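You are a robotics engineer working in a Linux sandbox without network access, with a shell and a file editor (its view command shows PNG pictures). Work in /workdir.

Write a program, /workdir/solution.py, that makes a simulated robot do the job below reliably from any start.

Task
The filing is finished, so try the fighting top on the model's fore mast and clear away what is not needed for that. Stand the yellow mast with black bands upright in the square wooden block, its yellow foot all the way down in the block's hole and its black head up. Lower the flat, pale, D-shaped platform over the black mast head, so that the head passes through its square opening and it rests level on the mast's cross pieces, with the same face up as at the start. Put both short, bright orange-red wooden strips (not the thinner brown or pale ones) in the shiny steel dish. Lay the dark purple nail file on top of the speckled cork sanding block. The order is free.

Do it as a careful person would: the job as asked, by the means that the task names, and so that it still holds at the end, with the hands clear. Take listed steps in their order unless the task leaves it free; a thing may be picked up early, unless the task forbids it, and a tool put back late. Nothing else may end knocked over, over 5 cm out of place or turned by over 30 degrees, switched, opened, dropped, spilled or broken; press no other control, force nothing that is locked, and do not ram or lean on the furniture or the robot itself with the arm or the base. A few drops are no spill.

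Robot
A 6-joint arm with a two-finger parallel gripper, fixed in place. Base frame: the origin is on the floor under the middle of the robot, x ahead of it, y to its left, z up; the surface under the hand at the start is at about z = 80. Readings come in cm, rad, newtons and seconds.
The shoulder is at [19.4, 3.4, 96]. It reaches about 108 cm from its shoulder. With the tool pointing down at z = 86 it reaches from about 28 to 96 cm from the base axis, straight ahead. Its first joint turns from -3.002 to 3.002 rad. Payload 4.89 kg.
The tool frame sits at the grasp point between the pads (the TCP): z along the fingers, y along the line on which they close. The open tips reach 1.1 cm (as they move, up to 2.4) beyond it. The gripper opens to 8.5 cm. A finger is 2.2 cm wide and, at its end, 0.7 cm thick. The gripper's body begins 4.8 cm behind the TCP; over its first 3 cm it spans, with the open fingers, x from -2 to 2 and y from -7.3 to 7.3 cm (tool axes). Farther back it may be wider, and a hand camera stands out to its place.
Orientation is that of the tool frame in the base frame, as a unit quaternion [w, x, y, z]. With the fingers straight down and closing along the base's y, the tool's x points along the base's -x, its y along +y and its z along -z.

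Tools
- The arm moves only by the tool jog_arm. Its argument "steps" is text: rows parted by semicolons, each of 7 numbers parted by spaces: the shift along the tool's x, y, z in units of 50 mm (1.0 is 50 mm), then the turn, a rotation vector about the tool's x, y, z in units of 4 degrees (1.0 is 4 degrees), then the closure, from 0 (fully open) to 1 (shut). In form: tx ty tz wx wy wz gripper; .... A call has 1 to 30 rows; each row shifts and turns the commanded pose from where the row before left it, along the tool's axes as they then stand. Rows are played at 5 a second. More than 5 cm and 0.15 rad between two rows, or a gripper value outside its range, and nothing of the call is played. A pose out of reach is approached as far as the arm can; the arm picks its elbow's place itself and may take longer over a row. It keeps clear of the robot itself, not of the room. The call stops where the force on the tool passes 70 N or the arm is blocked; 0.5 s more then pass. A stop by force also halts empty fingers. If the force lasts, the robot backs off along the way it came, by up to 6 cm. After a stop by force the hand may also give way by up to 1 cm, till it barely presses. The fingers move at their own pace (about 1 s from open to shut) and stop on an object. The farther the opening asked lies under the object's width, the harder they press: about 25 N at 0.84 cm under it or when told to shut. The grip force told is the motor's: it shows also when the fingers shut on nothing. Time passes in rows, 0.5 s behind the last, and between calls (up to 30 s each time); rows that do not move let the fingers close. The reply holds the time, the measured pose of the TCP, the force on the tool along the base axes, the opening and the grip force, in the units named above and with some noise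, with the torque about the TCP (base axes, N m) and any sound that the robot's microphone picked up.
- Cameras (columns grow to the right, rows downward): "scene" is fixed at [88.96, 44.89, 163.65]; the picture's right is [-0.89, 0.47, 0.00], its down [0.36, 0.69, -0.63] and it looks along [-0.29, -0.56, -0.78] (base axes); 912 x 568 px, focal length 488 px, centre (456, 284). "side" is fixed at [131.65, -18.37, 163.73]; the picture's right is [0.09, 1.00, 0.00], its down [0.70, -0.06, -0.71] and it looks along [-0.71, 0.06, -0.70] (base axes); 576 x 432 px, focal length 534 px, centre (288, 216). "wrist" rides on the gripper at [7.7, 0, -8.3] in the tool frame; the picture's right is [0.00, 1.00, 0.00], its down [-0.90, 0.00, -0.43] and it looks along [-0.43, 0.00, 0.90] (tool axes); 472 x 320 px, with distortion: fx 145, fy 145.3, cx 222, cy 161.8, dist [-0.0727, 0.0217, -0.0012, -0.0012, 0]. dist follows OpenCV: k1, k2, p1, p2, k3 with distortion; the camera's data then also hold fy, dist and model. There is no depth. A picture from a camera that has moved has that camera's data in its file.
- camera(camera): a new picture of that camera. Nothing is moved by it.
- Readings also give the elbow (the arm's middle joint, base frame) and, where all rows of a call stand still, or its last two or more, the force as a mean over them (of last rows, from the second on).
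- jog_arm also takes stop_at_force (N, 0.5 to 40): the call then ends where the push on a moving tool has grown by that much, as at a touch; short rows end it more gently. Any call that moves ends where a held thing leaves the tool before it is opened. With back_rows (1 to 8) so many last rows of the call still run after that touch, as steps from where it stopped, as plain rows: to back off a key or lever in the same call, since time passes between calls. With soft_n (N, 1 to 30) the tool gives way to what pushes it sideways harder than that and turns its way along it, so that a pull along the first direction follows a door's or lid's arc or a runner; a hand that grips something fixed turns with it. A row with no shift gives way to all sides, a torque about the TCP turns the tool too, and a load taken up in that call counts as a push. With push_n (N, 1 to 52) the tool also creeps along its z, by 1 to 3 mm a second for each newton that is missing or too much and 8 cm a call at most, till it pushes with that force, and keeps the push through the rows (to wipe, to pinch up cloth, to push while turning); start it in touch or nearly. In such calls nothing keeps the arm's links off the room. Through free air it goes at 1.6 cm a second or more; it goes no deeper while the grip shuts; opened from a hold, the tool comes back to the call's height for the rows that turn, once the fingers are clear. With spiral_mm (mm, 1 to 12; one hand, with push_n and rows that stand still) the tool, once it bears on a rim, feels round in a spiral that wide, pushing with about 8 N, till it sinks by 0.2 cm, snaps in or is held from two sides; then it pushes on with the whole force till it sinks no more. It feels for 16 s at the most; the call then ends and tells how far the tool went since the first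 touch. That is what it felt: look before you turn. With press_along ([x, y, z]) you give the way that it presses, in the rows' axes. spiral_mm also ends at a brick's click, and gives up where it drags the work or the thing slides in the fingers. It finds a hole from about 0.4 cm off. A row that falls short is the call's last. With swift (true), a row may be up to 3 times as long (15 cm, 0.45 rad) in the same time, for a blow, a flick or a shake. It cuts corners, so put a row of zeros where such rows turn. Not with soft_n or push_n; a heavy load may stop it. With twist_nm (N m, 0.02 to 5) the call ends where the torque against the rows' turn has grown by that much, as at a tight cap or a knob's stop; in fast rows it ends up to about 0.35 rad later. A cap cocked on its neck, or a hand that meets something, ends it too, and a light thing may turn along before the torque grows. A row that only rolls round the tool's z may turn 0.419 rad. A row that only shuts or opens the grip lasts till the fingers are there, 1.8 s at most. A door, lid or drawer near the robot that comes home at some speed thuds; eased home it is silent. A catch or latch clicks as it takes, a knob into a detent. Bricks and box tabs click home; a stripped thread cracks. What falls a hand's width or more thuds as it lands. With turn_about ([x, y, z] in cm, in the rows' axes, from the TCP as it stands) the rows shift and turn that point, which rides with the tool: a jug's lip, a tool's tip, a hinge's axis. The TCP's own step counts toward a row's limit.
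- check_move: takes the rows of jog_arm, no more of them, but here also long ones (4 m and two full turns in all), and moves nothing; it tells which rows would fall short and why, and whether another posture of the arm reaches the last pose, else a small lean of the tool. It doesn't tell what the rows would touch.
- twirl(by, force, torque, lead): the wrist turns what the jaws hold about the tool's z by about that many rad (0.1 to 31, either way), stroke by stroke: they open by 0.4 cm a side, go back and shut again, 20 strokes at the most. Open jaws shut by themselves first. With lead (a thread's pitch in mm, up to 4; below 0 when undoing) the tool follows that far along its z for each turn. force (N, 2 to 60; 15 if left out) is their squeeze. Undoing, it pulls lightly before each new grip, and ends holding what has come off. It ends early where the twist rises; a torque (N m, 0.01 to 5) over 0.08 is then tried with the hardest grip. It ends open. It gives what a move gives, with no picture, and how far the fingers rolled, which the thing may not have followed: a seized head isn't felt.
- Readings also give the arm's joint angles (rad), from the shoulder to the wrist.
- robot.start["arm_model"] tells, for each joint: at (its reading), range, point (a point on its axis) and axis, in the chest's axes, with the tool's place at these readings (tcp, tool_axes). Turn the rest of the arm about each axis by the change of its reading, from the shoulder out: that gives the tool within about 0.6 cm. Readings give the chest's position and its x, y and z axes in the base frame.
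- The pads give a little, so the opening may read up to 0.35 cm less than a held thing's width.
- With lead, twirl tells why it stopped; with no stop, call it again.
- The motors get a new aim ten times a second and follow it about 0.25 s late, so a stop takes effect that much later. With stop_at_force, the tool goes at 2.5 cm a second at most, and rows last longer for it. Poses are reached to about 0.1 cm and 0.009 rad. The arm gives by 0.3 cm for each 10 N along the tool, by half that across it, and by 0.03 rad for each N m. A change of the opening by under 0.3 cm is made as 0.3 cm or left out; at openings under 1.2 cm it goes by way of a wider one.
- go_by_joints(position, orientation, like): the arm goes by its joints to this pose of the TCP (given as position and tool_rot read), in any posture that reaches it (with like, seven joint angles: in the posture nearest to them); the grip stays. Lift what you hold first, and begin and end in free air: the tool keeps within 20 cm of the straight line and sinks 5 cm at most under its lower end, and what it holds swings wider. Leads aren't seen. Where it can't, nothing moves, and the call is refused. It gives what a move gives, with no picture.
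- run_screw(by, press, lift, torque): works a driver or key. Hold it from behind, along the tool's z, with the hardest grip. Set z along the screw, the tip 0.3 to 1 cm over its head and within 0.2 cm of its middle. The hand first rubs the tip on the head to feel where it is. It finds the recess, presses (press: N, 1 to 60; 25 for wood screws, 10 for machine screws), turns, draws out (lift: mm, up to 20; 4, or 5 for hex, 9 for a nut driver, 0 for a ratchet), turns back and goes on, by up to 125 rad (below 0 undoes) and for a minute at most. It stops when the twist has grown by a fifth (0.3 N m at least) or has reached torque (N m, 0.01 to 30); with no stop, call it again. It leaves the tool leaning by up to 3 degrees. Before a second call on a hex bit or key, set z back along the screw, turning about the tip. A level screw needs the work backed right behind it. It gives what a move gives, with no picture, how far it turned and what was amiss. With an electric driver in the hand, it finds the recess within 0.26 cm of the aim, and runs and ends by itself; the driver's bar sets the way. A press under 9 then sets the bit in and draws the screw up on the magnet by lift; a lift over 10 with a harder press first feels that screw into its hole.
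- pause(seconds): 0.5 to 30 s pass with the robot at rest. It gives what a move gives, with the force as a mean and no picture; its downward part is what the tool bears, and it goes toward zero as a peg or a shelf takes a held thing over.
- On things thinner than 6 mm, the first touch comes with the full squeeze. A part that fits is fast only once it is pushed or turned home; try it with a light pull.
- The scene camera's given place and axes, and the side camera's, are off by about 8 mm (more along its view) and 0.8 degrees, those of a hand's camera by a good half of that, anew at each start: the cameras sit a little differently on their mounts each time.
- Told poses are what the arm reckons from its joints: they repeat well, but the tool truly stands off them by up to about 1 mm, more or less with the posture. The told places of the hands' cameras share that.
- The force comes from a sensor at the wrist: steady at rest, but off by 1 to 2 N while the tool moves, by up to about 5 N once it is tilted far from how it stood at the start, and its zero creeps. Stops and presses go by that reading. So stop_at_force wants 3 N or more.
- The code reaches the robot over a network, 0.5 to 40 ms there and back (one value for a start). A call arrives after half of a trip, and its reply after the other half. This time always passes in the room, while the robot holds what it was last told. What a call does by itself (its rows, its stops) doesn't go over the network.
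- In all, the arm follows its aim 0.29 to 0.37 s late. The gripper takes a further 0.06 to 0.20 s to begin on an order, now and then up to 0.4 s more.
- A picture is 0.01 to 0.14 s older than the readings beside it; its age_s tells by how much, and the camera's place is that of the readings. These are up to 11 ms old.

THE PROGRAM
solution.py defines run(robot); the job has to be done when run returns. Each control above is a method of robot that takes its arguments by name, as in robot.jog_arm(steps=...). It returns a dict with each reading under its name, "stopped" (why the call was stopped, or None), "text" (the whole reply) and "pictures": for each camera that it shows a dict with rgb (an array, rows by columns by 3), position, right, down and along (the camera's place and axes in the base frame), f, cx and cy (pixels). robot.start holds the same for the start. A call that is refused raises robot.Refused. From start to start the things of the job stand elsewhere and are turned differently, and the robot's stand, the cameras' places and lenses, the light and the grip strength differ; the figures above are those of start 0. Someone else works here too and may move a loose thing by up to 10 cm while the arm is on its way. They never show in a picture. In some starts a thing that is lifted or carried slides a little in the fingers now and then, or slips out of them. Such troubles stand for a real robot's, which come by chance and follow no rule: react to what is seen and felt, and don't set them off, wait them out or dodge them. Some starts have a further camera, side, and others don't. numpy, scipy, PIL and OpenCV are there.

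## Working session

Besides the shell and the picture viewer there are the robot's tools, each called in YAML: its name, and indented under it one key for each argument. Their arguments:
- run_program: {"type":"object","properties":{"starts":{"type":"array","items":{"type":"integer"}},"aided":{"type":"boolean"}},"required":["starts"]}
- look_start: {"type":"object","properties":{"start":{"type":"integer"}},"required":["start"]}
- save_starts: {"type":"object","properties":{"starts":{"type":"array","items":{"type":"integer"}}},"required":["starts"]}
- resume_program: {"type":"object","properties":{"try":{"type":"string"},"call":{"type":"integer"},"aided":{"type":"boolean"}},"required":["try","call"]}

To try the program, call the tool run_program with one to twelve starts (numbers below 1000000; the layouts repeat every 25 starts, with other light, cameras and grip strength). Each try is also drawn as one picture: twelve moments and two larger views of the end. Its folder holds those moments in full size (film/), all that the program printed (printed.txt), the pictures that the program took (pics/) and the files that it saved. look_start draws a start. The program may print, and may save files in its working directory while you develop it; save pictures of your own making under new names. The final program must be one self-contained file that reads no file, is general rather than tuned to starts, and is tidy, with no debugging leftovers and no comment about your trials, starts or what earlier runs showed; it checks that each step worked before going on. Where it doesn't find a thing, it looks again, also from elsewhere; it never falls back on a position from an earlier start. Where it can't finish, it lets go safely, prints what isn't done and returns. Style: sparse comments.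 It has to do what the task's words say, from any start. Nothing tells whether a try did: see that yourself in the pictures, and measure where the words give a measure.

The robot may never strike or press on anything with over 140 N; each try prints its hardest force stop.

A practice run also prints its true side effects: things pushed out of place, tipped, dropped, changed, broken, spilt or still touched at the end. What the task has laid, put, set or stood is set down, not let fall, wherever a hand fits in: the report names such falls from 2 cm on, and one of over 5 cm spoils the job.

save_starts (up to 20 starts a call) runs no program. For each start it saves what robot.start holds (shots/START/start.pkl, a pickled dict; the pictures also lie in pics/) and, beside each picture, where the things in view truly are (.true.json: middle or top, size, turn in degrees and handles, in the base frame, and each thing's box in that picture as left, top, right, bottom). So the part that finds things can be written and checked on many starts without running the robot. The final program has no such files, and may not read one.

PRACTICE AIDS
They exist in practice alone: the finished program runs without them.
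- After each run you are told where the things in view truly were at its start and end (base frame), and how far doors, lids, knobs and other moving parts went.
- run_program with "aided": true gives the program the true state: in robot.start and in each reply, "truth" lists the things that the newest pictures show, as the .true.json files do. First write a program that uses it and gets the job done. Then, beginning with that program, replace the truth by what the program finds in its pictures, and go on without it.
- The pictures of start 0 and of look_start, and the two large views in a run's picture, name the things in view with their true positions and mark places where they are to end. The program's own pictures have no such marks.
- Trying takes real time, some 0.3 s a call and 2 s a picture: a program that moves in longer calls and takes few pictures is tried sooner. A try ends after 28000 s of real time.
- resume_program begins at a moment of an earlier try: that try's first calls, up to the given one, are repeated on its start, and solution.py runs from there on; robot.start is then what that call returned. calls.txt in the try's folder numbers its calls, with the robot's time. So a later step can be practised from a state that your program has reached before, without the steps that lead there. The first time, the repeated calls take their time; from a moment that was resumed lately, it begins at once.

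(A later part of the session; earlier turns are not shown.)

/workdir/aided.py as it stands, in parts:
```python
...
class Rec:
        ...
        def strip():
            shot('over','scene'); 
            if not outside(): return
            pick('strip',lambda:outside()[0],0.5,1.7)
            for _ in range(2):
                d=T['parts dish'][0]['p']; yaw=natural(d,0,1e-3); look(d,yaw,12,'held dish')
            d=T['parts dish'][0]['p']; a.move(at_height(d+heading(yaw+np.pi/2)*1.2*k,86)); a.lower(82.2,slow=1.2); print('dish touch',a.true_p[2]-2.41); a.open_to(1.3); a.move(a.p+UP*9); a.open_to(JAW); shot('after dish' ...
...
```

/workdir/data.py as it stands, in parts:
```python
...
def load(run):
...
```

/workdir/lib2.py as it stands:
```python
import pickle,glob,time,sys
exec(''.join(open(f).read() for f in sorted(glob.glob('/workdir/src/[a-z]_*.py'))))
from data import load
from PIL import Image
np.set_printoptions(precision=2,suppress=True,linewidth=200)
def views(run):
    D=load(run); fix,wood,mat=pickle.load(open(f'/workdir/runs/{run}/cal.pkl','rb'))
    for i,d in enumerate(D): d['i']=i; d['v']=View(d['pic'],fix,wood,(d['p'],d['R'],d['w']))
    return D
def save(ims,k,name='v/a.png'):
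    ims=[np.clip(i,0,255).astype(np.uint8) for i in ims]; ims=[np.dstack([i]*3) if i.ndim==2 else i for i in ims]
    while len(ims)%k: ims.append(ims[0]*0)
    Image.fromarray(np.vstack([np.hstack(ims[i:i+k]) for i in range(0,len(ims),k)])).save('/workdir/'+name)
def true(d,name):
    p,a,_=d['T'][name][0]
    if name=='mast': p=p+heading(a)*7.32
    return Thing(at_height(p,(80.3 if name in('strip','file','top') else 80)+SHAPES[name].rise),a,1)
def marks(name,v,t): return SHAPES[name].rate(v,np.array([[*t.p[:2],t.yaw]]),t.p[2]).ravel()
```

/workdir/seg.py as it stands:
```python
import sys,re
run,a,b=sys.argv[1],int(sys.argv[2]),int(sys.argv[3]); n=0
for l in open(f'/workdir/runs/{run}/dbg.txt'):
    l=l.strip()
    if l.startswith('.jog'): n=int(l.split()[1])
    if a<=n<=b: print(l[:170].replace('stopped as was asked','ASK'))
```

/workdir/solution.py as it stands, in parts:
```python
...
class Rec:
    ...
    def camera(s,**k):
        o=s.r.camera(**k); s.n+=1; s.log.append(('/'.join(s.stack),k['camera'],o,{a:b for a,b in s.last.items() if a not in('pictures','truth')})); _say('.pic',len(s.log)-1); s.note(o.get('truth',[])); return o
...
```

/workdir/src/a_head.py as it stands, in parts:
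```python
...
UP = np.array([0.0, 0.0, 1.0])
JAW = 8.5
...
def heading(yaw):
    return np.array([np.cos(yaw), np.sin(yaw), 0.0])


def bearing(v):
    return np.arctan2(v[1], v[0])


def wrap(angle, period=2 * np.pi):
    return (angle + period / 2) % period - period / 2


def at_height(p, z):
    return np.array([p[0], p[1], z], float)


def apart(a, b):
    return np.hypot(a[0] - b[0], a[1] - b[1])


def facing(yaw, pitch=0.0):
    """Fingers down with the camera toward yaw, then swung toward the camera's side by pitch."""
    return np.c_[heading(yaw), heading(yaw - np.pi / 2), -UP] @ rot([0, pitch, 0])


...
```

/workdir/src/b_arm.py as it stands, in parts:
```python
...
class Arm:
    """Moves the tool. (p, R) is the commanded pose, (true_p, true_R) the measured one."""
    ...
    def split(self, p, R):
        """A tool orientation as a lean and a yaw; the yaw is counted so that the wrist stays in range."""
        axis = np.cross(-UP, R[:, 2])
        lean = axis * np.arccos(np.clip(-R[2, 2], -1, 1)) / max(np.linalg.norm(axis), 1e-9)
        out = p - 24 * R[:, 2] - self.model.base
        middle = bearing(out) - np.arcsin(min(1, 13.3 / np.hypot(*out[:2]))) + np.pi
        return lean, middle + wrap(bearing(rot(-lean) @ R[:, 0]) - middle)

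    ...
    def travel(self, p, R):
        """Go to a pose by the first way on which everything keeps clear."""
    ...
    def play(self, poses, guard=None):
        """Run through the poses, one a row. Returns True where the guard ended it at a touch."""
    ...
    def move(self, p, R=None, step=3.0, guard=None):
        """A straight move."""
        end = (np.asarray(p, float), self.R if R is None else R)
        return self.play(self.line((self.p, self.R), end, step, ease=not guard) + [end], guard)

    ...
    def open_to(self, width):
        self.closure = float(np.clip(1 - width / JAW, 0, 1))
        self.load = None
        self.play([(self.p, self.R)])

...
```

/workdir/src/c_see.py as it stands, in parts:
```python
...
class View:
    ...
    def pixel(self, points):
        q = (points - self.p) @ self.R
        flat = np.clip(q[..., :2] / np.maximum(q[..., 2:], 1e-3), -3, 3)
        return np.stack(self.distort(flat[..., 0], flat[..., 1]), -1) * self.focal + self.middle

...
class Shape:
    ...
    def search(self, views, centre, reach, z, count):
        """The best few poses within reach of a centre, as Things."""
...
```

```bash
cd /workdir && python3 -W ignore seg.py 011_start6 490 511 | cut -c1-150; python3 -W ignore seg.py 011_start2 176 216 | grep -v "^.pic" | cut -c1-130 | head -50
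```

```text
.jog 490 2  t 853.4 [76.19, -42.19, 84.23] F [-0.3, 0.0, 0.3] w 1.68
.jog 491 4 4.0 t 854.9 [76.19, -42.22, 83.32] F [-0.3, -0.4, 1.0] w 1.68
.jog 492 17 3.0 t 857.3 [76.23, -42.23, 82.72] F [-0.3, 0.3, 0.9] w 1.68 stopped in row 9: the force on the tool changed by as much as was aske
.jog 493 2  t 858.3 [76.2, -42.23, 82.82] F [-0.4, 0.2, 0.4] w 1.68
.jog 494 2  t 859.8 [76.21, -42.21, 83.0] F [-1.0, 0.4, 4.7] w 0.0
.jog 495 1  t 861.5 [76.21, -42.21, 83.0] F [-0.3, -0.1, 0.6] w 1.68
!! grip Trouble the fingers missed the orange strip
.jog 496 5  t 863.1 [76.21, -42.24, 86.8] F [-0.4, 0.3, -0.1] w 1.68
.jog 497 1  t 865.0 [76.21, -42.24, 86.79] F [-0.4, 0.1, 0.0] w 8.52
.jog 498 19  t 869.7 [20.51, -43.8, 93.87] F [-0.2, 0.1, 0.2] w 8.52
.pic 99
= inspect dish ([ 20.57 -43.74  82.9 ] 0.0 s0.96 ERR [-0.13  0.06] 19.0, )
= strips_cleared  False
> clear_strip  #499 t870
.jog 500 17  t 873.9 [75.13, -41.04, 91.51] F [-0.7, -0.1, 0.2] w 8.52
.pic 100
= inspect strip ([ 75.16 -41.05  80.5 ] 132.7 s0.85 ERR [ 0.07 -0.  ] -0.3, )
> pick strip #501 t874
= choose_grasp strip Grasp[0.   4.71 0.35 5.4  6.4  3.2 ]
.jog 502 1  t 875.7 [75.12, -41.02, 91.47] F [-0.7, -0.4, -0.1] w 6.39
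.jog 503 21  t 880.5 [75.38, -40.72, 84.7] F [-1.2, -0.2, 0.1] w 6.39
> grip strip #503 t880
.pic 101
= confirm strip [ 75.13 -41.1   80.5 ] 132.1 s0.96 ERR [0.05 0.06] -0.9
.jog 505 2  t 881.7 [75.39, -40.7, 83.81] F [-1.3, -0.1, 0.3] w 6.39
.jog 506 4 4.0 t 883.1 [75.41, -40.73, 82.91] F [-1.2, 0.0, 0.0] w 6.39
.jog 507 17 3.0 t 885.5 [75.4, -40.72, 82.36] F [-1.1, -0.2, 0.6] w 6.39 stopped in row 9: the force on the tool changed by as much as was aske
.jog 508 2  t 886.5 [75.41, -40.71, 82.66] F [-1.4, 0.1, -0.4] w 6.39
.jog 509 2  t 888.0 [81.06, -40.91, 93.7] F [-1.3, -1.9, -2.9] w 1.35 stopped in row 1: the force on the tool passed its limit at 1319 N (th
~SOUND ['heard: thud, thud, thud, thud']
!! grip Trouble the arm met something (stopped in row 1: the force on the tool passed its limit at 1319 N (the readings are from after the stop); the 
.jog 510 5  t 889.6 [81.1, -40.75, 98.23] F [-2.0, -0.5, -0.6] w 0.0
~SOUND ['heard: thud, thud, thud, thud']
.jog 511 1  t 891.7 [81.1, -40.75, 98.22] F [-2.1, -0.3, -0.6] w 8.52
~SOUND ['heard: thud']
.jog 176 1  t 325.1 [88.27, 4.08, 85.45] F [0.4, -0.6, -0.2] w 2.81
.jog 177 2  t 326.2 [88.29, 4.09, 88.48] F [0.5, -0.4, -0.6] w 2.81
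.jog 178 1  t 328.0 [88.28, 4.09, 88.46] F [0.6, -0.5, -0.8] w 8.52
.jog 179 18  t 332.3 [82.54, 5.92, 94.12] F [0.7, -0.7, -0.3] w 8.52
~MOVED file [82.6  5.9 83.2] -18.0 0
= file_laid  True
.jog 181 1  t 333.3 [82.54, 5.91, 94.12] F [0.9, -0.5, -0.3] w 8.52
= mast_stands  False
> stand_mast  #181 t333
= leads block [ 42. -28.] 0.95 | [108.   3.] 0.52 | [ 52. -15.] 0.48 | [ 37. -30.] 0.45 | [ 41. -34.] 0.43
.jog 182 19  t 339.4 [42.25, -28.35, 95.11] F [0.5, -0.3, -0.8] w 8.52
= inspect block ([ 42.31 -28.25  84.2 ] 0.0 s0.97 ERR [-0.09  0.05] -45.0, )
= leads top [ 76. -27.] 0.97 | [66. 27.] 0.55 | [68. 31.] 0.55 | [40. -2.] 0.53 | [ 10. -34.] 0.53
.jog 184 12  t 344.5 [76.04, -27.07, 91.38] F [0.7, -1.0, -0.5] w 8.52
= inspect top ([ 76.14 -27.1   80.5 ] 228.6 s0.95 ERR [ 0.04 -0.04] -0.4, )
> take_mast  #185 t344
= leads mast [67.  1.] 0.89 | [67.  1.] 0.88 | [67.  1.] 0.88 | [68.  2.] 0.78 | [69.  2.] 0.46
.jog 186 10  t 348.3 [63.11, -3.24, 92.09] F [0.6, -1.1, -0.7] w 8.52
= inspect mast ([67.01  0.69 81.17] 45.1 s0.90 ERR [0.32 0.13] 0.1, )
> pick mast #187 t348
= choose_grasp mast Grasp[0.   0.   0.7  1.08 3.4  0.  ]
.jog 188 1  t 350.2 [63.12, -3.25, 92.08] F [0.8, -0.9, -0.7] w 3.37
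.jog 189 20  t 354.9 [66.5, 0.23, 84.84] F [2.3, -2.6, 0.9] w 3.37
> grip mast #189 t355
= confirm mast [66.93  0.58 81.17] 45.0 s0.88 ERR [0.18 0.1 ] 0.0
.jog 191 2  t 356.1 [66.41, 0.19, 83.82] F [2.7, -2.2, 1.2] w 3.37
.jog 192 4 4.0 t 357.6 [66.42, 0.18, 82.92] F [2.3, -2.1, 1.3] w 3.37
.jog 193 17 3.0 t 359.7 [66.43, 0.19, 82.49] F [3.1, -2.0, 2.1] w 3.37 stopped in row 8: the force on the tool changed by as much 
.jog 194 2  t 360.8 [66.43, 0.19, 82.7] F [2.4, -2.2, 1.5] w 3.37
.jog 195 2  t 362.6 [66.43, 0.19, 82.71] F [2.4, -2.1, 1.4] w 1.09
.jog 196 2  t 363.7 [66.42, 0.18, 85.72] F [2.5, -2.2, 0.8] w 1.09
.jog 197 30  t 370.5 [45.45, -24.59, 96.23] F [2.5, -2.0, 0.8] w 1.09
.jog 198 5  t 372.2 [42.81, -27.74, 96.33] F [2.8, -1.9, 1.5] w 1.09
~held mast err [-1.06  0.02  1.07] tilt 10 yaw -134.0
= come_to_block  [ 42.3  -28.36  84.2 ] 225.1 s0.97 ERR [ 0.11 -0.03] 0.1
.jog 200 2  t 373.5 [42.81, -27.73, 93.84] F [3.2, -2.3, 1.4] w 1.09
.jog 201 30 3.0 t 378.0 [42.85, -27.78, 92.19] F [3.5, -2.6, 1.7] w 1.09 stopped in row 20: the force on the tool changed by as mu
~held mast err [-1.09 -0.07  1.07] tilt 10 yaw -134.0
!! foot_on_block Trouble the mast's foot can't be made out
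.jog 203 5  t 379.8 [42.82, -27.8, 96.17] F [2.8, -2.4, 0.9] w 1.09
> stand_mast  #203 t380
.jog 204 2  t 381.0 [42.82, -27.78, 96.35] F [2.6, -2.8, 0.8] w 1.09
~held mast err [-1.13 -0.1   1.05] tilt 10 yaw -134.0
= come_to_block  [ 42.31 -28.37  84.2 ] 225.1 s0.97 ERR [ 0.11 -0.01] 0.1
.jog 206 2  t 382.2 [42.83, -27.79, 93.86] F [2.3, -2.1, 1.3] w 1.09
.jog 207 30 3.0 t 386.6 [42.86, -27.82, 92.17] F [3.0, -2.6, 2.3] w 1.09 stopped in row 19: the force on the tool changed by as mu
~held mast err [-1.12 -0.04  1.06] tilt 10 yaw -134.0
!! foot_on_block Trouble the mast's foot can't be made out
.jog 209 5  t 388.4 [42.86, -27.84, 96.15] F [2.8, -2.8, 1.0] w 1.09
> stand_mast  #209 t388
```

```bash
cd /workdir && cat > exp1.py <<'E'

def run(robot):
    arm=Arm(robot); out=open('dbg.txt','w')
    def truth(name):
        return [t for t in robot.camera(camera='wrist')['truth'] if t['name']==name]
    rng=np.random.default_rng(1)
    res={}
    VAR=[('c0 shut',0.0,0),('p.1 shut',-0.12,0),('p.25 shut',-0.25,0),('c0 soft',0.0,0.33),('p.1 soft',-0.12,0.33),('p.25 soft',-0.25,0.33)]
    strips=[t for t in robot.start['truth'] if t['name']=='notched trestletree']
    for t0 in strips:
      p=np.array(t0['centre']); yaw=np.radians(t0['yaw'])
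      for rep in range(3):
        for name,dz,target in VAR:
            try:
                yaw+=np.pi*(abs(wrap(yaw-bearing(arm.model.base-p)))>np.pi/2)
                if abs(arm.width-1.7)>0.2: arm.open_to(1.7)
                if apart(arm.p,p)>3: arm.travel(at_height(p,86),facing(yaw))
                t=min(truth('notched trestletree'),key=lambda t:apart(t['centre'],p)); p=np.array(t['centre']); yaw+=wrap(np.radians(t['yaw'])-yaw,np.pi)
                off=rng.uniform(-0.15,0.15)
                arm.move(at_height(p+off*heading(yaw+np.pi/2),83.6),facing(yaw+rng.uniform(-0.02,0.02)))
                arm.move(at_height(arm.p,82.2),step=0.1,guard=3)
                z0=arm.true_p[2]
                if dz: arm.move(arm.p+dz*UP)
                z1,f1=arm.true_p[2],arm.force[2]
                arm.closure=1-target/JAW; arm.play([(arm.p,arm.R)]*2)
                z2,w,f2=arm.true_p[2],arm.width,arm.force[2]
                ok=0.4<w<0.6
                print(name,t['tilt'],f'off{off:.2f} z{z0-82.4:.2f} {z1-z0:+.2f} F{f1:.1f} {z2-z1:+.2f} F{f2:.1f} w{w:.2f}',file=out,flush=True)
                res.setdefault(name,[]).append('+' if ok and z2-z1<0.06 else 'o' if ok else '-')
                arm.open_to(1.7); arm.move(at_height(arm.p,85))
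            except Trouble as e:
                print(name,'TROUBLE',str(e)[:90],file=out,flush=True); res.setdefault(name,[]).append('!')
                with suppress(Trouble): arm.open_to(1.7); arm.move(at_height(arm.p,86))
    print(' | '.join(k+' '+''.join(v) for k,v in res.items()))
E
cat src/a_head.py src/b_arm.py exp1.py > solution.py
```

```text
(no output)
```

run_program:
  starts: [4,5,6]
  aided: true

```text
start 4: the program ran to its end; ended at 328 s after 243 calls; force stops 0; side effects: none; picture: runs/012_start4/film.png
truly, at the start (base frame, cm): fore mast middle [58.1, -1.3, 81.8], turned 45.0 degrees; mast block socket top [38.9, -24.7, 80.8], turned -135.0 degrees; fighting top middle [72.7, -23.5, 80.5], turned -131.0 degrees; mast crosstrees top [51.4, -7.9, 82.6], turned 45.0 degrees; notched trestletree middle [57.5, -53.2, 80.5], turned 83.0 degrees; parts dish top [23.6, -25.9, 81.0], turned -47.0 degrees; notched trestletree middle [79.8, -36.5, 80.5], turned 101.0 degrees; nail file middle [76.4, -20.0, 80.5], turned -57.0 degrees; sanding block middle [83.0, 10.5, 81.5], turned 47.0 degrees; mast holding block middle [38.9, -24.7, 82.1], turned -135.0 degrees; steel parts dish middle [23.6, -25.9, 81.5], turned -47.0 degrees; walnut batten middle [65.7, -25.0, 80.4], turned -174.0 degrees; empty zip bag middle [65.5, -32.9, 80.4], its own corners [[69.3, -26.0, 80.4], [57.1, -31.8, 80.4], [61.1, -40.1, 80.4], [73.2, -34.4, 80.4]], 100% lying open; pin vice middle [75.1, -12.7, 81.0], turned -67.0 degrees
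truly, at the end (base frame, cm): fore mast middle [58.1, -1.3, 81.8], turned 45.0 degrees; mast block socket top [38.9, -24.7, 80.8], turned -135.0 degrees; fighting top middle [72.7, -23.5, 80.5], turned -131.0 degrees; mast crosstrees top [51.4, -7.9, 82.6], turned 45.0 degrees; notched trestletree middle [58.3, -53.4, 80.5], turned 86.0 degrees; parts dish top [23.6, -25.9, 81.0], turned -47.0 degrees; notched trestletree middle [80.5, -36.4, 80.5], turned 105.0 degrees; nail file middle [76.4, -20.0, 80.5], turned -57.0 degrees; sanding block middle [83.0, 10.5, 81.5], turned 47.0 degrees; cutting mat middle [76.7, -34.3, 80.1], turned -135.0 degrees; short walnut batten middle [84.7, -39.4, 80.4], turned -127.0 degrees; crosstree middle [81.7, -30.9, 80.4], turned -95.0 degrees; spare crosstree middle [78.7, -46.9, 80.4], turned -141.0 degrees; glue brush middle [90.3, -41.8, 80.7], turned -131.0 degrees; abrasive paper middle [88.0, -24.1, 80.8], its own corners [[89.6, -18.6, 81.1], [83.1, -20.9, 81.2], [90.3, -29.2, 81.3], [94.1, -26.6, 80.3]], 95% lying open; empty zip bag middle [65.5, -32.9, 80.4], its own corners [[69.3, -26.0, 80.4], [57.1, -31.8, 80.4], [61.1, -40.1, 80.4], [73.2, -34.4, 80.4]], 100% lying open
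truly, parts that move: drill chuck turns from 0 (shut) to 360 (open) degrees: 0 at the start, 0 to 0 on the way, 0 at the end; drill switch turns from -12 (shut) to 12 (open) degrees: -12 at the start, -12 to -12 on the way, -12 at the end; drill quill slides from 0 (shut) to 30 (open) mm: -0 at the start, -0 to -0 on the way, -0 at the end
c0 shut ++++++ | p.1 shut ++++++ | p.25 shut ++++++ | c0 soft ++++++ | p.1 soft ++++++ | p.25 soft ++++++

start 5: the program ran to its end; ended at 323 s after 243 calls; force stops 0; side effects: none; picture: runs/012_start5/film.png
truly, at the start (base frame, cm): fore mast middle [68.7, -4.8, 81.8], turned 45.0 degrees; mast block socket top [49.5, -28.3, 80.8], turned -135.0 degrees; fighting top middle [83.3, -27.1, 80.5], turned -131.0 degrees; mast crosstrees top [62.1, -11.5, 82.6], turned 45.0 degrees; notched trestletree middle [71.9, -52.2, 80.5], turned -84.0 degrees; parts dish top [27.6, -35.6, 81.0], turned 56.0 degrees; notched trestletree middle [71.1, -26.7, 80.5], turned 82.0 degrees; nail file middle [87.0, -23.5, 80.5], turned -57.0 degrees; sanding block middle [80.7, 20.0, 81.5], turned -139.0 degrees
truly, at the end (base frame, cm): fore mast middle [68.7, -4.8, 81.8], turned 45.0 degrees; mast block socket top [49.5, -28.3, 80.8], turned -135.0 degrees; fighting top middle [83.3, -27.1, 80.5], turned -131.0 degrees; mast crosstrees top [62.1, -11.5, 82.6], turned 45.0 degrees; notched trestletree middle [71.1, -52.2, 80.5], turned -79.0 degrees; parts dish top [27.6, -35.6, 81.0], turned 56.0 degrees; notched trestletree middle [71.3, -26.8, 80.5], turned 83.0 degrees; nail file middle [87.0, -23.5, 80.5], turned -57.0 degrees; sanding block middle [80.7, 20.0, 81.5], turned -139.0 degrees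; walnut batten middle [76.3, -28.5, 80.4], turned -174.0 degrees; empty zip bag middle [76.1, -36.5, 80.4], its own corners [[79.9, -29.6, 80.4], [67.7, -35.3, 80.4], [71.7, -43.7, 80.4], [83.9, -37.9, 80.4]], 100% lying open; wood chip middle [82.3, -21.8, 80.4], turned 156.0 degrees; wood chip middle [83.7, -22.6, 80.4], turned -102.0 degrees; pin vice middle [85.7, -16.3, 81.0], turned -67.0 degrees; black bottle cap middle [89.4, -22.2, 80.7], turned -135.0 degrees; cutting mat middle [87.3, -37.8, 80.1], turned -135.0 degrees
c0 shut ++++++ | p.1 shut ++++++ | p.25 shut ++++++ | c0 soft ++++++ | p.1 soft ++++++ | p.25 soft ++++++

start 6: the program ran to its end; ended at 328 s after 243 calls; force stops 0; side effects: none; picture: runs/012_start6/film.png
truly, at the start (base frame, cm): fore mast middle [58.1, -1.3, 81.8], turned 45.0 degrees; mast block socket top [38.9, -24.7, 80.8], turned -135.0 degrees; fighting top middle [72.7, -23.5, 80.5], turned -131.0 degrees; mast crosstrees top [51.4, -7.9, 82.6], turned 45.0 degrees; notched trestletree middle [76.6, -40.1, 80.5], turned 144.0 degrees; parts dish top [20.7, -43.8, 81.0], turned 161.0 degrees; notched trestletree middle [89.7, -32.2, 80.5], turned -61.0 degrees; nail file middle [76.4, -20.0, 80.5], turned -57.0 degrees; sanding block middle [76.2, 15.8, 81.5], turned 71.0 degrees; mast holding block middle [38.9, -24.7, 82.1], turned -135.0 degrees; steel parts dish middle [20.7, -43.8, 81.5], turned 161.0 degrees; cotton rag middle [34.8, -55.7, 80.1], its own corners [[33.3, -46.5, 80.1], [33.2, -46.7, 80.3], [43.6, -57.5, 80.2], [43.7, -57.3, 80.1]], 52% lying open; drill switch middle [44.8, -66.5, 97.7], turned to -12.0 degrees (shut -12.0, open 12.0); empty zip bag middle [65.5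, -32.9, 80.4], its own corners [[69.3, -26.0, 80.4], [57.1, -31.8, 80.4], [61.1, -40.1, 80.4], [73.2, -34.4, 80.4]], 100% lying open; walnut batten middle [65.7, -25.0, 80.4], turned -174.0 degrees; drill quill middle [46.0, -70.0, 95.1], slid to -0.0 (shut 0.0, open 3.0)
truly, at the end (base frame, cm): fore mast middle [58.1, -1.3, 81.8], turned 45.0 degrees; mast block socket top [38.9, -24.7, 80.8], turned -135.0 degrees; fighting top middle [72.7, -23.5, 80.5], turned -131.0 degrees; mast crosstrees top [51.4, -7.9, 82.6], turned 45.0 degrees; notched trestletree middle [76.2, -40.6, 80.5], turned 144.0 degrees; parts dish top [20.7, -43.8, 81.0], turned 161.0 degrees; notched trestletree middle [89.4, -32.3, 80.5], turned -59.0 degrees; nail file middle [76.4, -20.0, 80.5], turned -57.0 degrees; sanding block middle [76.2, 15.8, 81.5], turned 71.0 degrees; crosstree middle [81.7, -30.9, 80.4], turned -95.0 degrees; abrasive paper middle [88.0, -24.1, 80.8], its own corners [[89.6, -18.6, 81.1], [83.1, -20.9, 81.2], [90.3, -29.2, 81.3], [94.1, -26.6, 80.3]], 95% lying open; short walnut batten middle [84.7, -39.4, 80.4], turned -127.0 degrees; glue brush middle [90.3, -41.8, 80.7], turned -131.0 degrees; toothed wooden rack middle [91.5, -21.9, 80.4], turned 119.0 degrees; flat needle file middle [94.1, -44.5, 80.7], turned -133.0 degrees; cutting mat middle [76.7, -34.3, 80.1], turned -135.0 degrees
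truly, parts that move: drill switch turns from -12 (shut) to 12 (open) degrees: -12 at the start, -12 to -12 on the way, -12 at the end; drill quill slides from 0 (shut) to 30 (open) mm: -0 at the start, -0 to -0 on the way, -0 at the end
c0 shut ++++++ | p.1 shut ++++++ | p.25 shut ++++++ | c0 soft ++++++ | p.1 soft ++++++ | p.25 soft ++++++
```

```bash
cd /workdir && for s in 5 6; do head -12 runs/012_start$s/dbg.txt; done
```

```text
c0 shut 0 off0.00 z0.25 +0.00 F0.7 +0.01 F0.2 w0.48
p.1 shut 0 off-0.11 z0.25 +0.00 F3.0 +0.01 F3.1 w0.48
p.25 shut 0 off-0.06 z0.26 +0.00 F4.1 -0.01 F5.8 w0.48
c0 soft 0 off0.10 z0.28 +0.00 F0.5 +0.00 F0.2 w0.48
p.1 soft 0 off0.01 z0.26 +0.00 F2.8 -0.01 F2.9 w0.48
p.25 soft 0 off0.08 z0.27 +0.00 F3.9 -0.01 F5.9 w0.48
c0 shut 0 off-0.05 z0.25 +0.00 F0.7 +0.00 F0.4 w0.48
p.1 shut 0 off-0.06 z0.25 +0.00 F3.0 -0.01 F3.2 w0.48
p.25 shut 0 off-0.11 z0.27 +0.00 F4.5 -0.01 F5.8 w0.48
c0 soft 0 off-0.09 z0.26 +0.00 F0.7 +0.01 F0.3 w0.48
p.1 soft 0 off0.08 z0.27 +0.00 F2.8 -0.01 F3.1 w0.48
p.25 soft 0 off-0.00 z0.26 +0.00 F4.0 -0.01 F5.6 w0.48
c0 shut 0 off0.00 z0.31 +0.00 F0.6 +0.00 F0.4 w0.48
p.1 shut 0 off-0.11 z0.33 +0.00 F2.9 -0.01 F2.9 w0.48
p.25 shut 0 off-0.06 z0.33 +0.00 F4.3 -0.01 F6.3 w0.48
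c0 soft 0 off0.10 z0.34 +0.00 F1.0 +0.00 F0.8 w0.48
p.1 soft 0 off0.01 z0.34 +0.00 F3.3 -0.01 F3.3 w0.48
p.25 soft 0 off0.08 z0.34 +0.00 F4.3 -0.01 F7.0 w0.48
c0 shut 0 off-0.05 z0.32 +0.00 F0.6 +0.00 F0.4 w0.48
p.1 shut 0 off-0.06 z0.33 +0.00 F3.1 -0.01 F2.8 w0.48
p.25 shut 0 off-0.11 z0.33 +0.00 F6.1 +0.00 F6.4 w0.48
c0 soft 0 off-0.09 z0.32 +0.00 F0.5 +0.00 F0.7 w0.48
p.1 soft 0 off0.08 z0.32 +0.00 F3.2 -0.01 F3.6 w0.48
p.25 soft 0 off-0.00 z0.32 +0.00 F4.5 -0.01 F6.8 w0.48
```

```bash
cd /workdir && grep -n "held mast\|sight_foot\|= feel\|foot_on_block\|Dropped\|MOVED mast\|band_shift\|> put_back\|> take_mast" runs/011_start9/dbg.txt | cut -c1-135 | awk 'NR>2 && (NR<22 || NR>92)' | head -50
```

```text
289: !! set_down Dropped it slipped out of the fingers
291:> put_back  #182 t322
343: > take_mast  #211 t380
364:  ~held mast err [-0.47 -0.07  0.11] tilt 3 yaw -131.0
369:  ~held mast err [-0.53 -0.04  0.2 ] tilt 3 yaw -131.0
370:  = foot_on_block  [ 43.37 -19.96  84.2 ]
375:  = foot_on_block  [ 43.73 -19.64  84.2 ]
376: = sight_foot  [ 42.26 -21.33  84.2 ] 225.0 s0.97 ERR [ 0.19 -0.01] -0.0
409: = feel_for_hole  False
415:  ~held mast err [-0.16 -0.04  0.16] tilt 0 yaw -130.0
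420:  ~held mast err [-0.21 -0.03  0.16] tilt 0 yaw -130.0
421:  = foot_on_block  [ 43.79 -19.59  84.2 ]
422: = sight_foot  [ 42.28 -21.32  84.2 ] 225.0 s0.97 ERR [ 0.17 -0.  ] 0.0
455: = feel_for_hole  False
461:  ~held mast err [-0.14 -0.04  0.18] tilt 1 yaw -130.0
466:  ~held mast err [-0.22 -0.03  0.16] tilt 0 yaw -130.0
467:  = foot_on_block  [ 43.77 -19.59  84.2 ]
468: = sight_foot  [ 42.29 -21.29  84.2 ] 225.1 s0.97 ERR [ 0.14 -0.01] 0.1
501: = feel_for_hole  False
1259:> put_back  #919 t1380
1262:!! put_back Dropped it slipped out of the fingers
1271:> put_back  #922 t1390
1275:  ~MOVED mast [72.5 -4.9 82. ] -100.0 85
1368:> put_back  #982 t1496
1382: > take_mast  #990 t1513
1403:  ~held mast err [-0.5  -0.03  0.03] tilt 3 yaw 49.0
1408:  ~held mast err [-0.53 -0.02  0.05] tilt 3 yaw 49.0
1409:  = foot_on_block  [ 43.31 -20.03  84.2 ]
1414:  ~held mast err [ 0.03 -0.07 -0.19] tilt 1 yaw 49.0
1415:  = foot_on_block  [ 43.61 -19.72  84.2 ]
1416: = sight_foot  [ 42.27 -21.29  84.2 ] 225.0 s0.97 ERR [ 0.15 -0.03] 0.0
1433: = feel_for_hole  True
1440:  ~MOVED mast [ 42.4 -21.3  95.6] 48.0 0
1441:  = band_shift  (-0.050, 0.579)
1442:  = band_shift  (-0.070, 0.568)
1495:  !! grip Dropped it slipped out of the fingers
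```

```bash
cd /workdir && sed -n 354,392p runs/011_start9/dbg.txt | cut -c1-140; sed -n 1255,1277p runs/011_start9/dbg.txt | cut -c1-130; cat > t25.py <<'E'
from lib2 import *
ims=[]
for run,k in (('011_start9',0),('011_start9',1),('011_start9',2),('011_start9',-1),('011_start2',0),('011_start8',0)):
    D=views(run); d=[d for d in D if d['tag'].endswith('sight_foot')][k]; v=d['v']
    c=v.pixel(d['T']['block'][0][0]*(1,1,0)+84.2*UP).round().astype(int)
    im=v.rgb[max(0,c[1]-50):c[1]+110,c[0]-50:c[0]+50]; im=np.pad(im,((0,160-len(im)),(0,0),(0,0)))
    ims.append(cv2.resize(im[::-1,::-1],None,fx=3,fy=3,interpolation=cv2.INTER_CUBIC))
save(ims,6)
E
python3 -W ignore t25.py
```

```text
    = confirm mast [66.91  7.58 81.17] 45.1 s0.88 ERR [0.1  0.05] 0.1
    .jog 217 2  t 391.5 [66.34, 7.16, 83.87] F [-0.4, -0.9, 0.7] w 3.44 
    .jog 218 4 4.0 t 393.0 [66.36, 7.16, 82.92] F [-0.1, -1.1, 0.7] w 3.44 
    .jog 219 17 3.0 t 395.3 [66.38, 7.15, 82.45] F [-0.2, -1.2, 1.3] w 3.44 stopped in row 9: the force on the tool changed by as much as wa
    .jog 220 2  t 396.4 [66.36, 7.14, 82.65] F [-0.3, -1.0, 0.1] w 3.44 
    .jog 221 2  t 398.1 [66.37, 7.14, 82.66] F [-0.6, -1.0, 0.2] w 1.07 
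    .jog 222 2  t 399.2 [66.37, 7.15, 85.6] F [-0.1, -1.3, -0.1] w 1.07 
  .jog 223 30  t 406.1 [45.4, -17.5, 96.23] F [-0.1, -1.0, -0.2] w 1.07 
  .jog 224 5  t 407.8 [42.74, -20.65, 96.31] F [-0.4, -1.0, 0.3] w 1.07 
  .pic 56
  ~held mast err [-0.47 -0.07  0.11] tilt 3 yaw -131.0
 = come_to_block  [ 42.26 -21.29  84.2 ] 225.0 s0.97 ERR [ 0.17 -0.03] -0.0
  .jog 226 2  t 409.0 [42.7, -20.63, 93.86] F [-0.3, -1.1, 0.3] w 1.07 
  .jog 227 30 3.0 t 413.4 [42.68, -20.73, 92.23] F [-0.2, -0.7, 0.9] w 1.07 stopped in row 19: the force on the tool changed by as much as w
  .pic 57
  ~held mast err [-0.53 -0.04  0.2 ] tilt 3 yaw -131.0
  = foot_on_block  [ 43.37 -19.96  84.2 ]
  .jog 229 2  t 414.6 [42.71, -20.65, 93.77] F [-0.1, -1.1, -0.4] w 1.07 
  .jog 230 2  t 415.7 [42.79, -20.69, 93.64] F [-0.6, -1.1, -0.4] w 1.07 
  .jog 231 30 3.0 t 419.9 [42.81, -20.62, 92.12] F [0.0, -1.2, 1.1] w 1.07 stopped in row 18: the force on the tool changed by as much as wa
  .pic 58
  = foot_on_block  [ 43.73 -19.64  84.2 ]
 = sight_foot  [ 42.26 -21.33  84.2 ] 225.0 s0.97 ERR [ 0.19 -0.01] -0.0
 > feel_for_hole  #232 t420
  .jog 233 2  t 421.1 [42.8, -20.64, 92.42] F [-0.3, -1.0, -0.1] w 1.07 
  .jog 234 2  t 422.2 [41.3, -22.33, 92.44] F [0.1, -0.8, 0.0] w 1.07 
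  .jog 235 9 3.0 t 423.9 [41.31, -22.35, 92.12] F [0.0, -0.6, 1.2] w 1.07 stopped in row 6: the force on the tool changed by as much as was 
  .jog 236 2  t 425.0 [41.32, -22.34, 92.44] F [-0.1, -1.1, 0.4] w 1.07 
  .jog 237 2  t 426.1 [41.32, -22.34, 92.43] F [0.1, -1.2, 0.1] w 1.07 
  .jog 238 9 3.0 t 428.0 [41.38, -22.37, 92.13] F [-0.3, -1.3, 0.5] w 1.07 stopped in row 6: the force on the tool changed by as much as was
  .jog 239 2  t 429.1 [41.38, -22.37, 92.43] F [-0.3, -1.2, -0.1] w 1.07 
  .jog 240 2  t 430.2 [41.4, -22.26, 92.41] F [-0.5, -1.2, -0.1] w 1.07 
  .jog 241 9 3.0 t 432.0 [41.41, -22.25, 92.14] F [0.0, -1.2, 0.5] w 1.07 stopped in row 6: the force on the tool changed by as much as was 
  .jog 242 2  t 433.1 [41.41, -22.25, 92.42] F [-0.4, -1.3, -0.3] w 1.07 
  .jog 243 2  t 434.3 [41.29, -22.29, 92.41] F [-0.3, -1.2, 0.0] w 1.07 
  .jog 244 9 3.0 t 435.9 [41.3, -22.3, 92.09] F [-0.6, -1.1, 0.9] w 1.07 stopped in row 6: the force on the tool changed by as much as was a
  .jog 245 2  t 437.1 [41.31, -22.28, 92.42] F [-0.4, -1.1, -0.2] w 1.07 
  .jog 246 2  t 438.2 [41.31, -22.28, 92.41] F [-0.3, -1.1, -0.2] w 1.07 
  .jog 247 9 3.0 t 440.0 [41.3, -22.29, 92.11] F [0.0, -1.0, 1.1] w 1.07 stopped in row 7: the force on the tool changed by as much as was a
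  .jog 918 2  t 1378.8 [41.26, -22.23, 94.6] F [0.2, -0.9, -0.3] w 1.07 
 = feel_for_hole  False
!! stand_mast Trouble the mast's foot did not find the hole
.jog 919 5  t 1380.5 [41.25, -22.21, 98.62] F [0.1, -0.6, -0.3] w 1.07 
> put_back  #919 t1380
 .jog 920 30  t 1386.8 [66.44, 6.87, 96.49] F [-0.1, -1.1, 0.2] w 0.0 stopped in row 28: the held thing left the tool; the command
 ~SOUND ['heard: thud']
!! put_back Dropped it slipped out of the fingers
.jog 921 1  t 1388.9 [66.44, 6.87, 96.48] F [0.1, -1.1, 0.4] w 8.51 
= top_fitted  False
> fit_top  #921 t1389
!! fit_top Missing the mast does not stand
.jog 922 1  t 1389.8 [66.44, 6.88, 96.49] F [-0.2, -1.1, 0.1] w 8.51 
= top_fitted  False
> fit_top  #922 t1390
!! fit_top Missing the mast does not stand
> put_back  #922 t1390
.jog 923 1  t 1390.7 [66.44, 6.88, 96.48] F [-0.1, -1.1, 0.1] w 8.51 
  .jog 924 19  t 1395.2 [25.05, -36.86, 94.01] F [0.6, -0.2, 0.6] w 8.51 
  .pic 125
  ~MOVED mast [72.5 -4.9 82. ] -100.0 85
 = inspect dish ([ 25.06 -36.9   82.9 ] 0.0 s0.88 ERR [-0.14 -0.  ] -35.0, )
= strips_cleared  False
```

View /workdir/v/a.png

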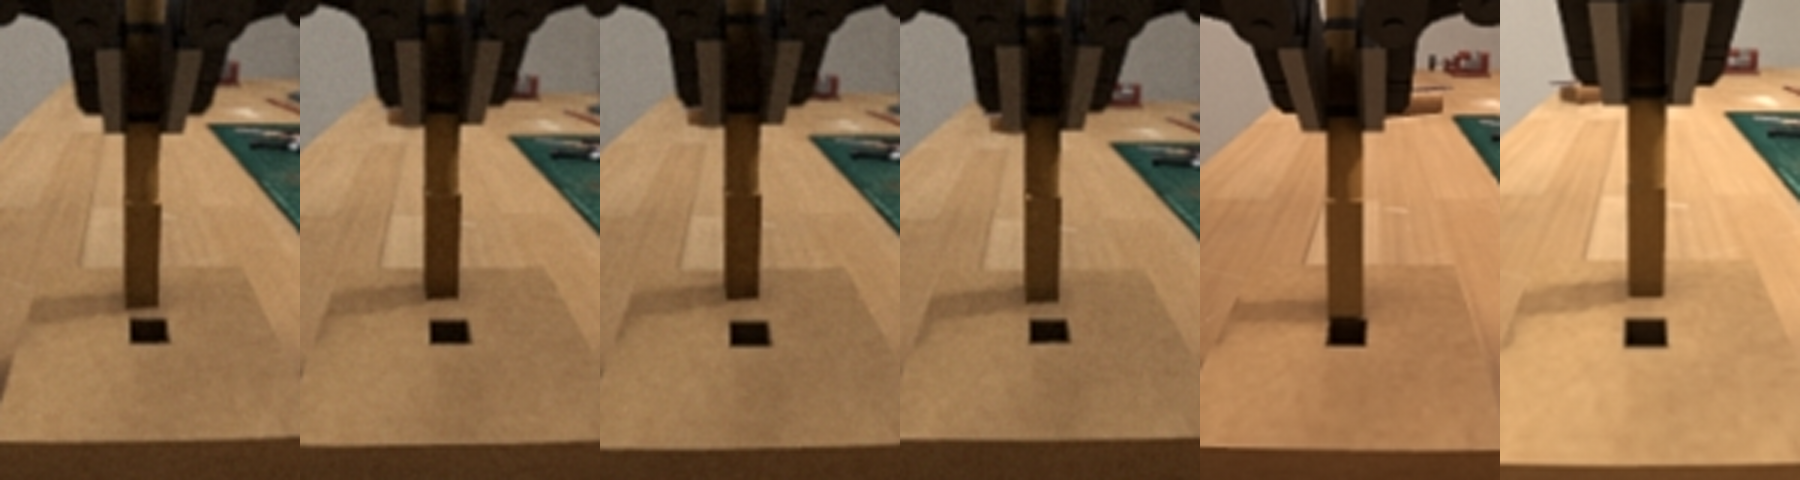

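```bash
cd /workdir && python3 - <<'E'
import glob,re
for f in sorted(glob.glob('runs/0[01]*/dbg.txt')):
    L=[l.strip() for l in open(f)]
    for i,l in enumerate(L):
        if l.startswith('= confirm mast'):
            J=[]
            for m in L[i:i+12]:
                g=re.search(r't [\d.]+ (\[.*?\]) F (\[.*?\]) w ([\d.]+)',m)
                if g: J.append((eval(g.group(1)),eval(g.group(2)),float(g.group(3))))
            k=next(k for k,j in enumerate(J) if j[2]<2)
            h=next((m for m in L[i:] if m.startswith('~held mast') or 'Dropped' in m),'')
            pr=0
            for m in L[i:]:
                if m.startswith('= feel'): break
                pr+=' 9 3.0 t' in m or ' 8 3.0 t' in m
            print(f.split('/')[1],l[l.index('ERR'):],f'rise {J[k-1][0][2]-J[k-2][0][2]:.2f} w{J[k][2]}',h[6:60],'probes',pr)
E
python3 - <<'E'
import pickle
L=pickle.load(open('/workdir/runs/011_start9/log.pkl','rb'))
print([t for t in L[50][2]['truth']+L[55][2]['truth']+L[56][2]['truth'] if 'mast' in t['name'] and 'cap' not in t['name']][:7])
E
```

```text
009_start0 ERR [0.27 0.08] -0.2 rise 0.17 w1.08 mast err [-0.24  0.01 -0.23] tilt 0 yaw -135.0 probes 2
010_start1 ERR [0.11 0.15] -0.3 rise 0.19 w1.07 mast err [-0.1  -0.04 -0.1 ] tilt 0 yaw -135.0 probes 4
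010_start2 ERR [0.19 0.09] -0.2 rise 0.16 w1.09 e_to_block Dropped it slipped out of the fingers probes 2
010_start2 ERR [ 7.68 -7.21] -0.7 rise 0.15 w1.09 mast err [ 0.16  0.06 -0.59] tilt 2 yaw -45.0 probes 2
010_start4 ERR [0.22 0.06] -0.0 rise 0.18 w1.09 mast err [-0.21 -0.01 -0.11] tilt 0 yaw -135.0 probes 2
010_start5 ERR [ 0.23 -0.01] 0.1 rise 0.20 w1.08 mast err [-0.18  0.01 -0.06] tilt 0 yaw -135.0 probes 2
010_start6 ERR [0.21 0.04] 0.1 rise 0.17 w1.08 mast err [-1.07  0.    1.03] tilt 10 yaw -135.0 probes 6
010_start6 ERR [ 0.09 -0.05] -0.4 rise 0.17 w1.08 mast err [-0.15  0.07  0.01] tilt 1 yaw -135.0 probes 6
011_start2 ERR [0.18 0.1 ] 0.0 rise 0.21 w1.09 mast err [-1.06  0.02  1.07] tilt 10 yaw -134.0 probes 1
011_start2 ERR [0.2  0.13] 0.5 rise 0.22 w1.09 e_to_block Dropped it slipped out of the fingers probes 1
011_start2 ERR [0.33 0.  ] -0.6 rise 0.21 w1.09 mast err [-0.42  0.06 -0.04] tilt 3 yaw -134.0 probes 1
011_start3 ERR [ 0.2  -0.06] 0.2 rise 0.19 w1.08 mast err [-0.19 -0.02 -0.07] tilt 1 yaw -135.0 probes 1
011_start4 ERR [0.14 0.1 ] -0.4 rise 0.19 w1.09 mast err [-0.14 -0.   -0.07] tilt 0 yaw -135.0 probes 5
011_start5 ERR [0.23 0.  ] -0.1 rise 0.19 w1.08 mast err [-0.16  0.02 -0.08] tilt 0 yaw -136.0 probes 2
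011_start6 ERR [0.12 0.07] 0.1 rise 0.20 w1.08 mast err [-0.1   0.02 -0.01] tilt 0 yaw -135.0 probes 4
011_start7 ERR [ 0.27 -0.04] 0.4 rise 0.20 w1.08 mast err [-0.29  0.07 -0.03] tilt 1 yaw -135.0 probes 1
011_start8 ERR [0.01 0.13] 0.1 rise 0.20 w1.06 mast err [-0.05 -0.04  0.09] tilt 0 yaw -135.0 probes 1
011_start9 ERR [0.1  0.05] 0.1 rise 0.20 w1.07 mast err [-0.47 -0.07  0.11] tilt 3 yaw -131.0 probes 10
011_start9 ERR [-0.06 -0.  ] -0.3 rise 0.20 w1.07 mast err [-0.28 -0.01  0.23] tilt 3 yaw -130.0 probes 10
011_start9 ERR [14.9   0.02] 0.1 rise 0.21 w1.07 mast err [-0.5  -0.03  0.03] tilt 3 yaw 49.0 probes 5
[{'name': 'fore mast', 'centre': [61.7, 2.3, 81.8], 'size': [5.0, 6.4, 29.5], 'yaw': 45.0, 'tilt': 85, 'foot_top_z': [78.1, 85.5]}, {'name': 'mast block socket', 'top': [42.4, -21.2, 80.8], 'size': [1.2, 1.2], 'yaw': -135.0}, {'name': 'mast crosstrees', 'top': [55.0, -4.4, 82.6], 'size': [6.0, 7.6], 'yaw': 45.0}, {'name': 'fore mast', 'centre': [61.7, 2.3, 81.8], 'size': [5.0, 6.4, 29.5], 'yaw': 45.0, 'tilt': 85, 'foot_top_z': [78.1, 85.5]}, {'name': 'mast block socket', 'top': [42.4, -21.2, 80.8], 'size': [1.2, 1.2], 'yaw': -135.0}, {'name': 'mast crosstrees', 'top': [55.0, -4.4, 82.6], 'size': [6.0, 7.6], 'yaw': 45.0}, {'name': 'fore mast', 'centre': [44.1, -19.4, 103.1], 'size': [5.0, 6.4, 29.5], 'yaw': -131.0, 'tilt': 3, 'foot_top_z': [88.1, 118.0]}]
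```

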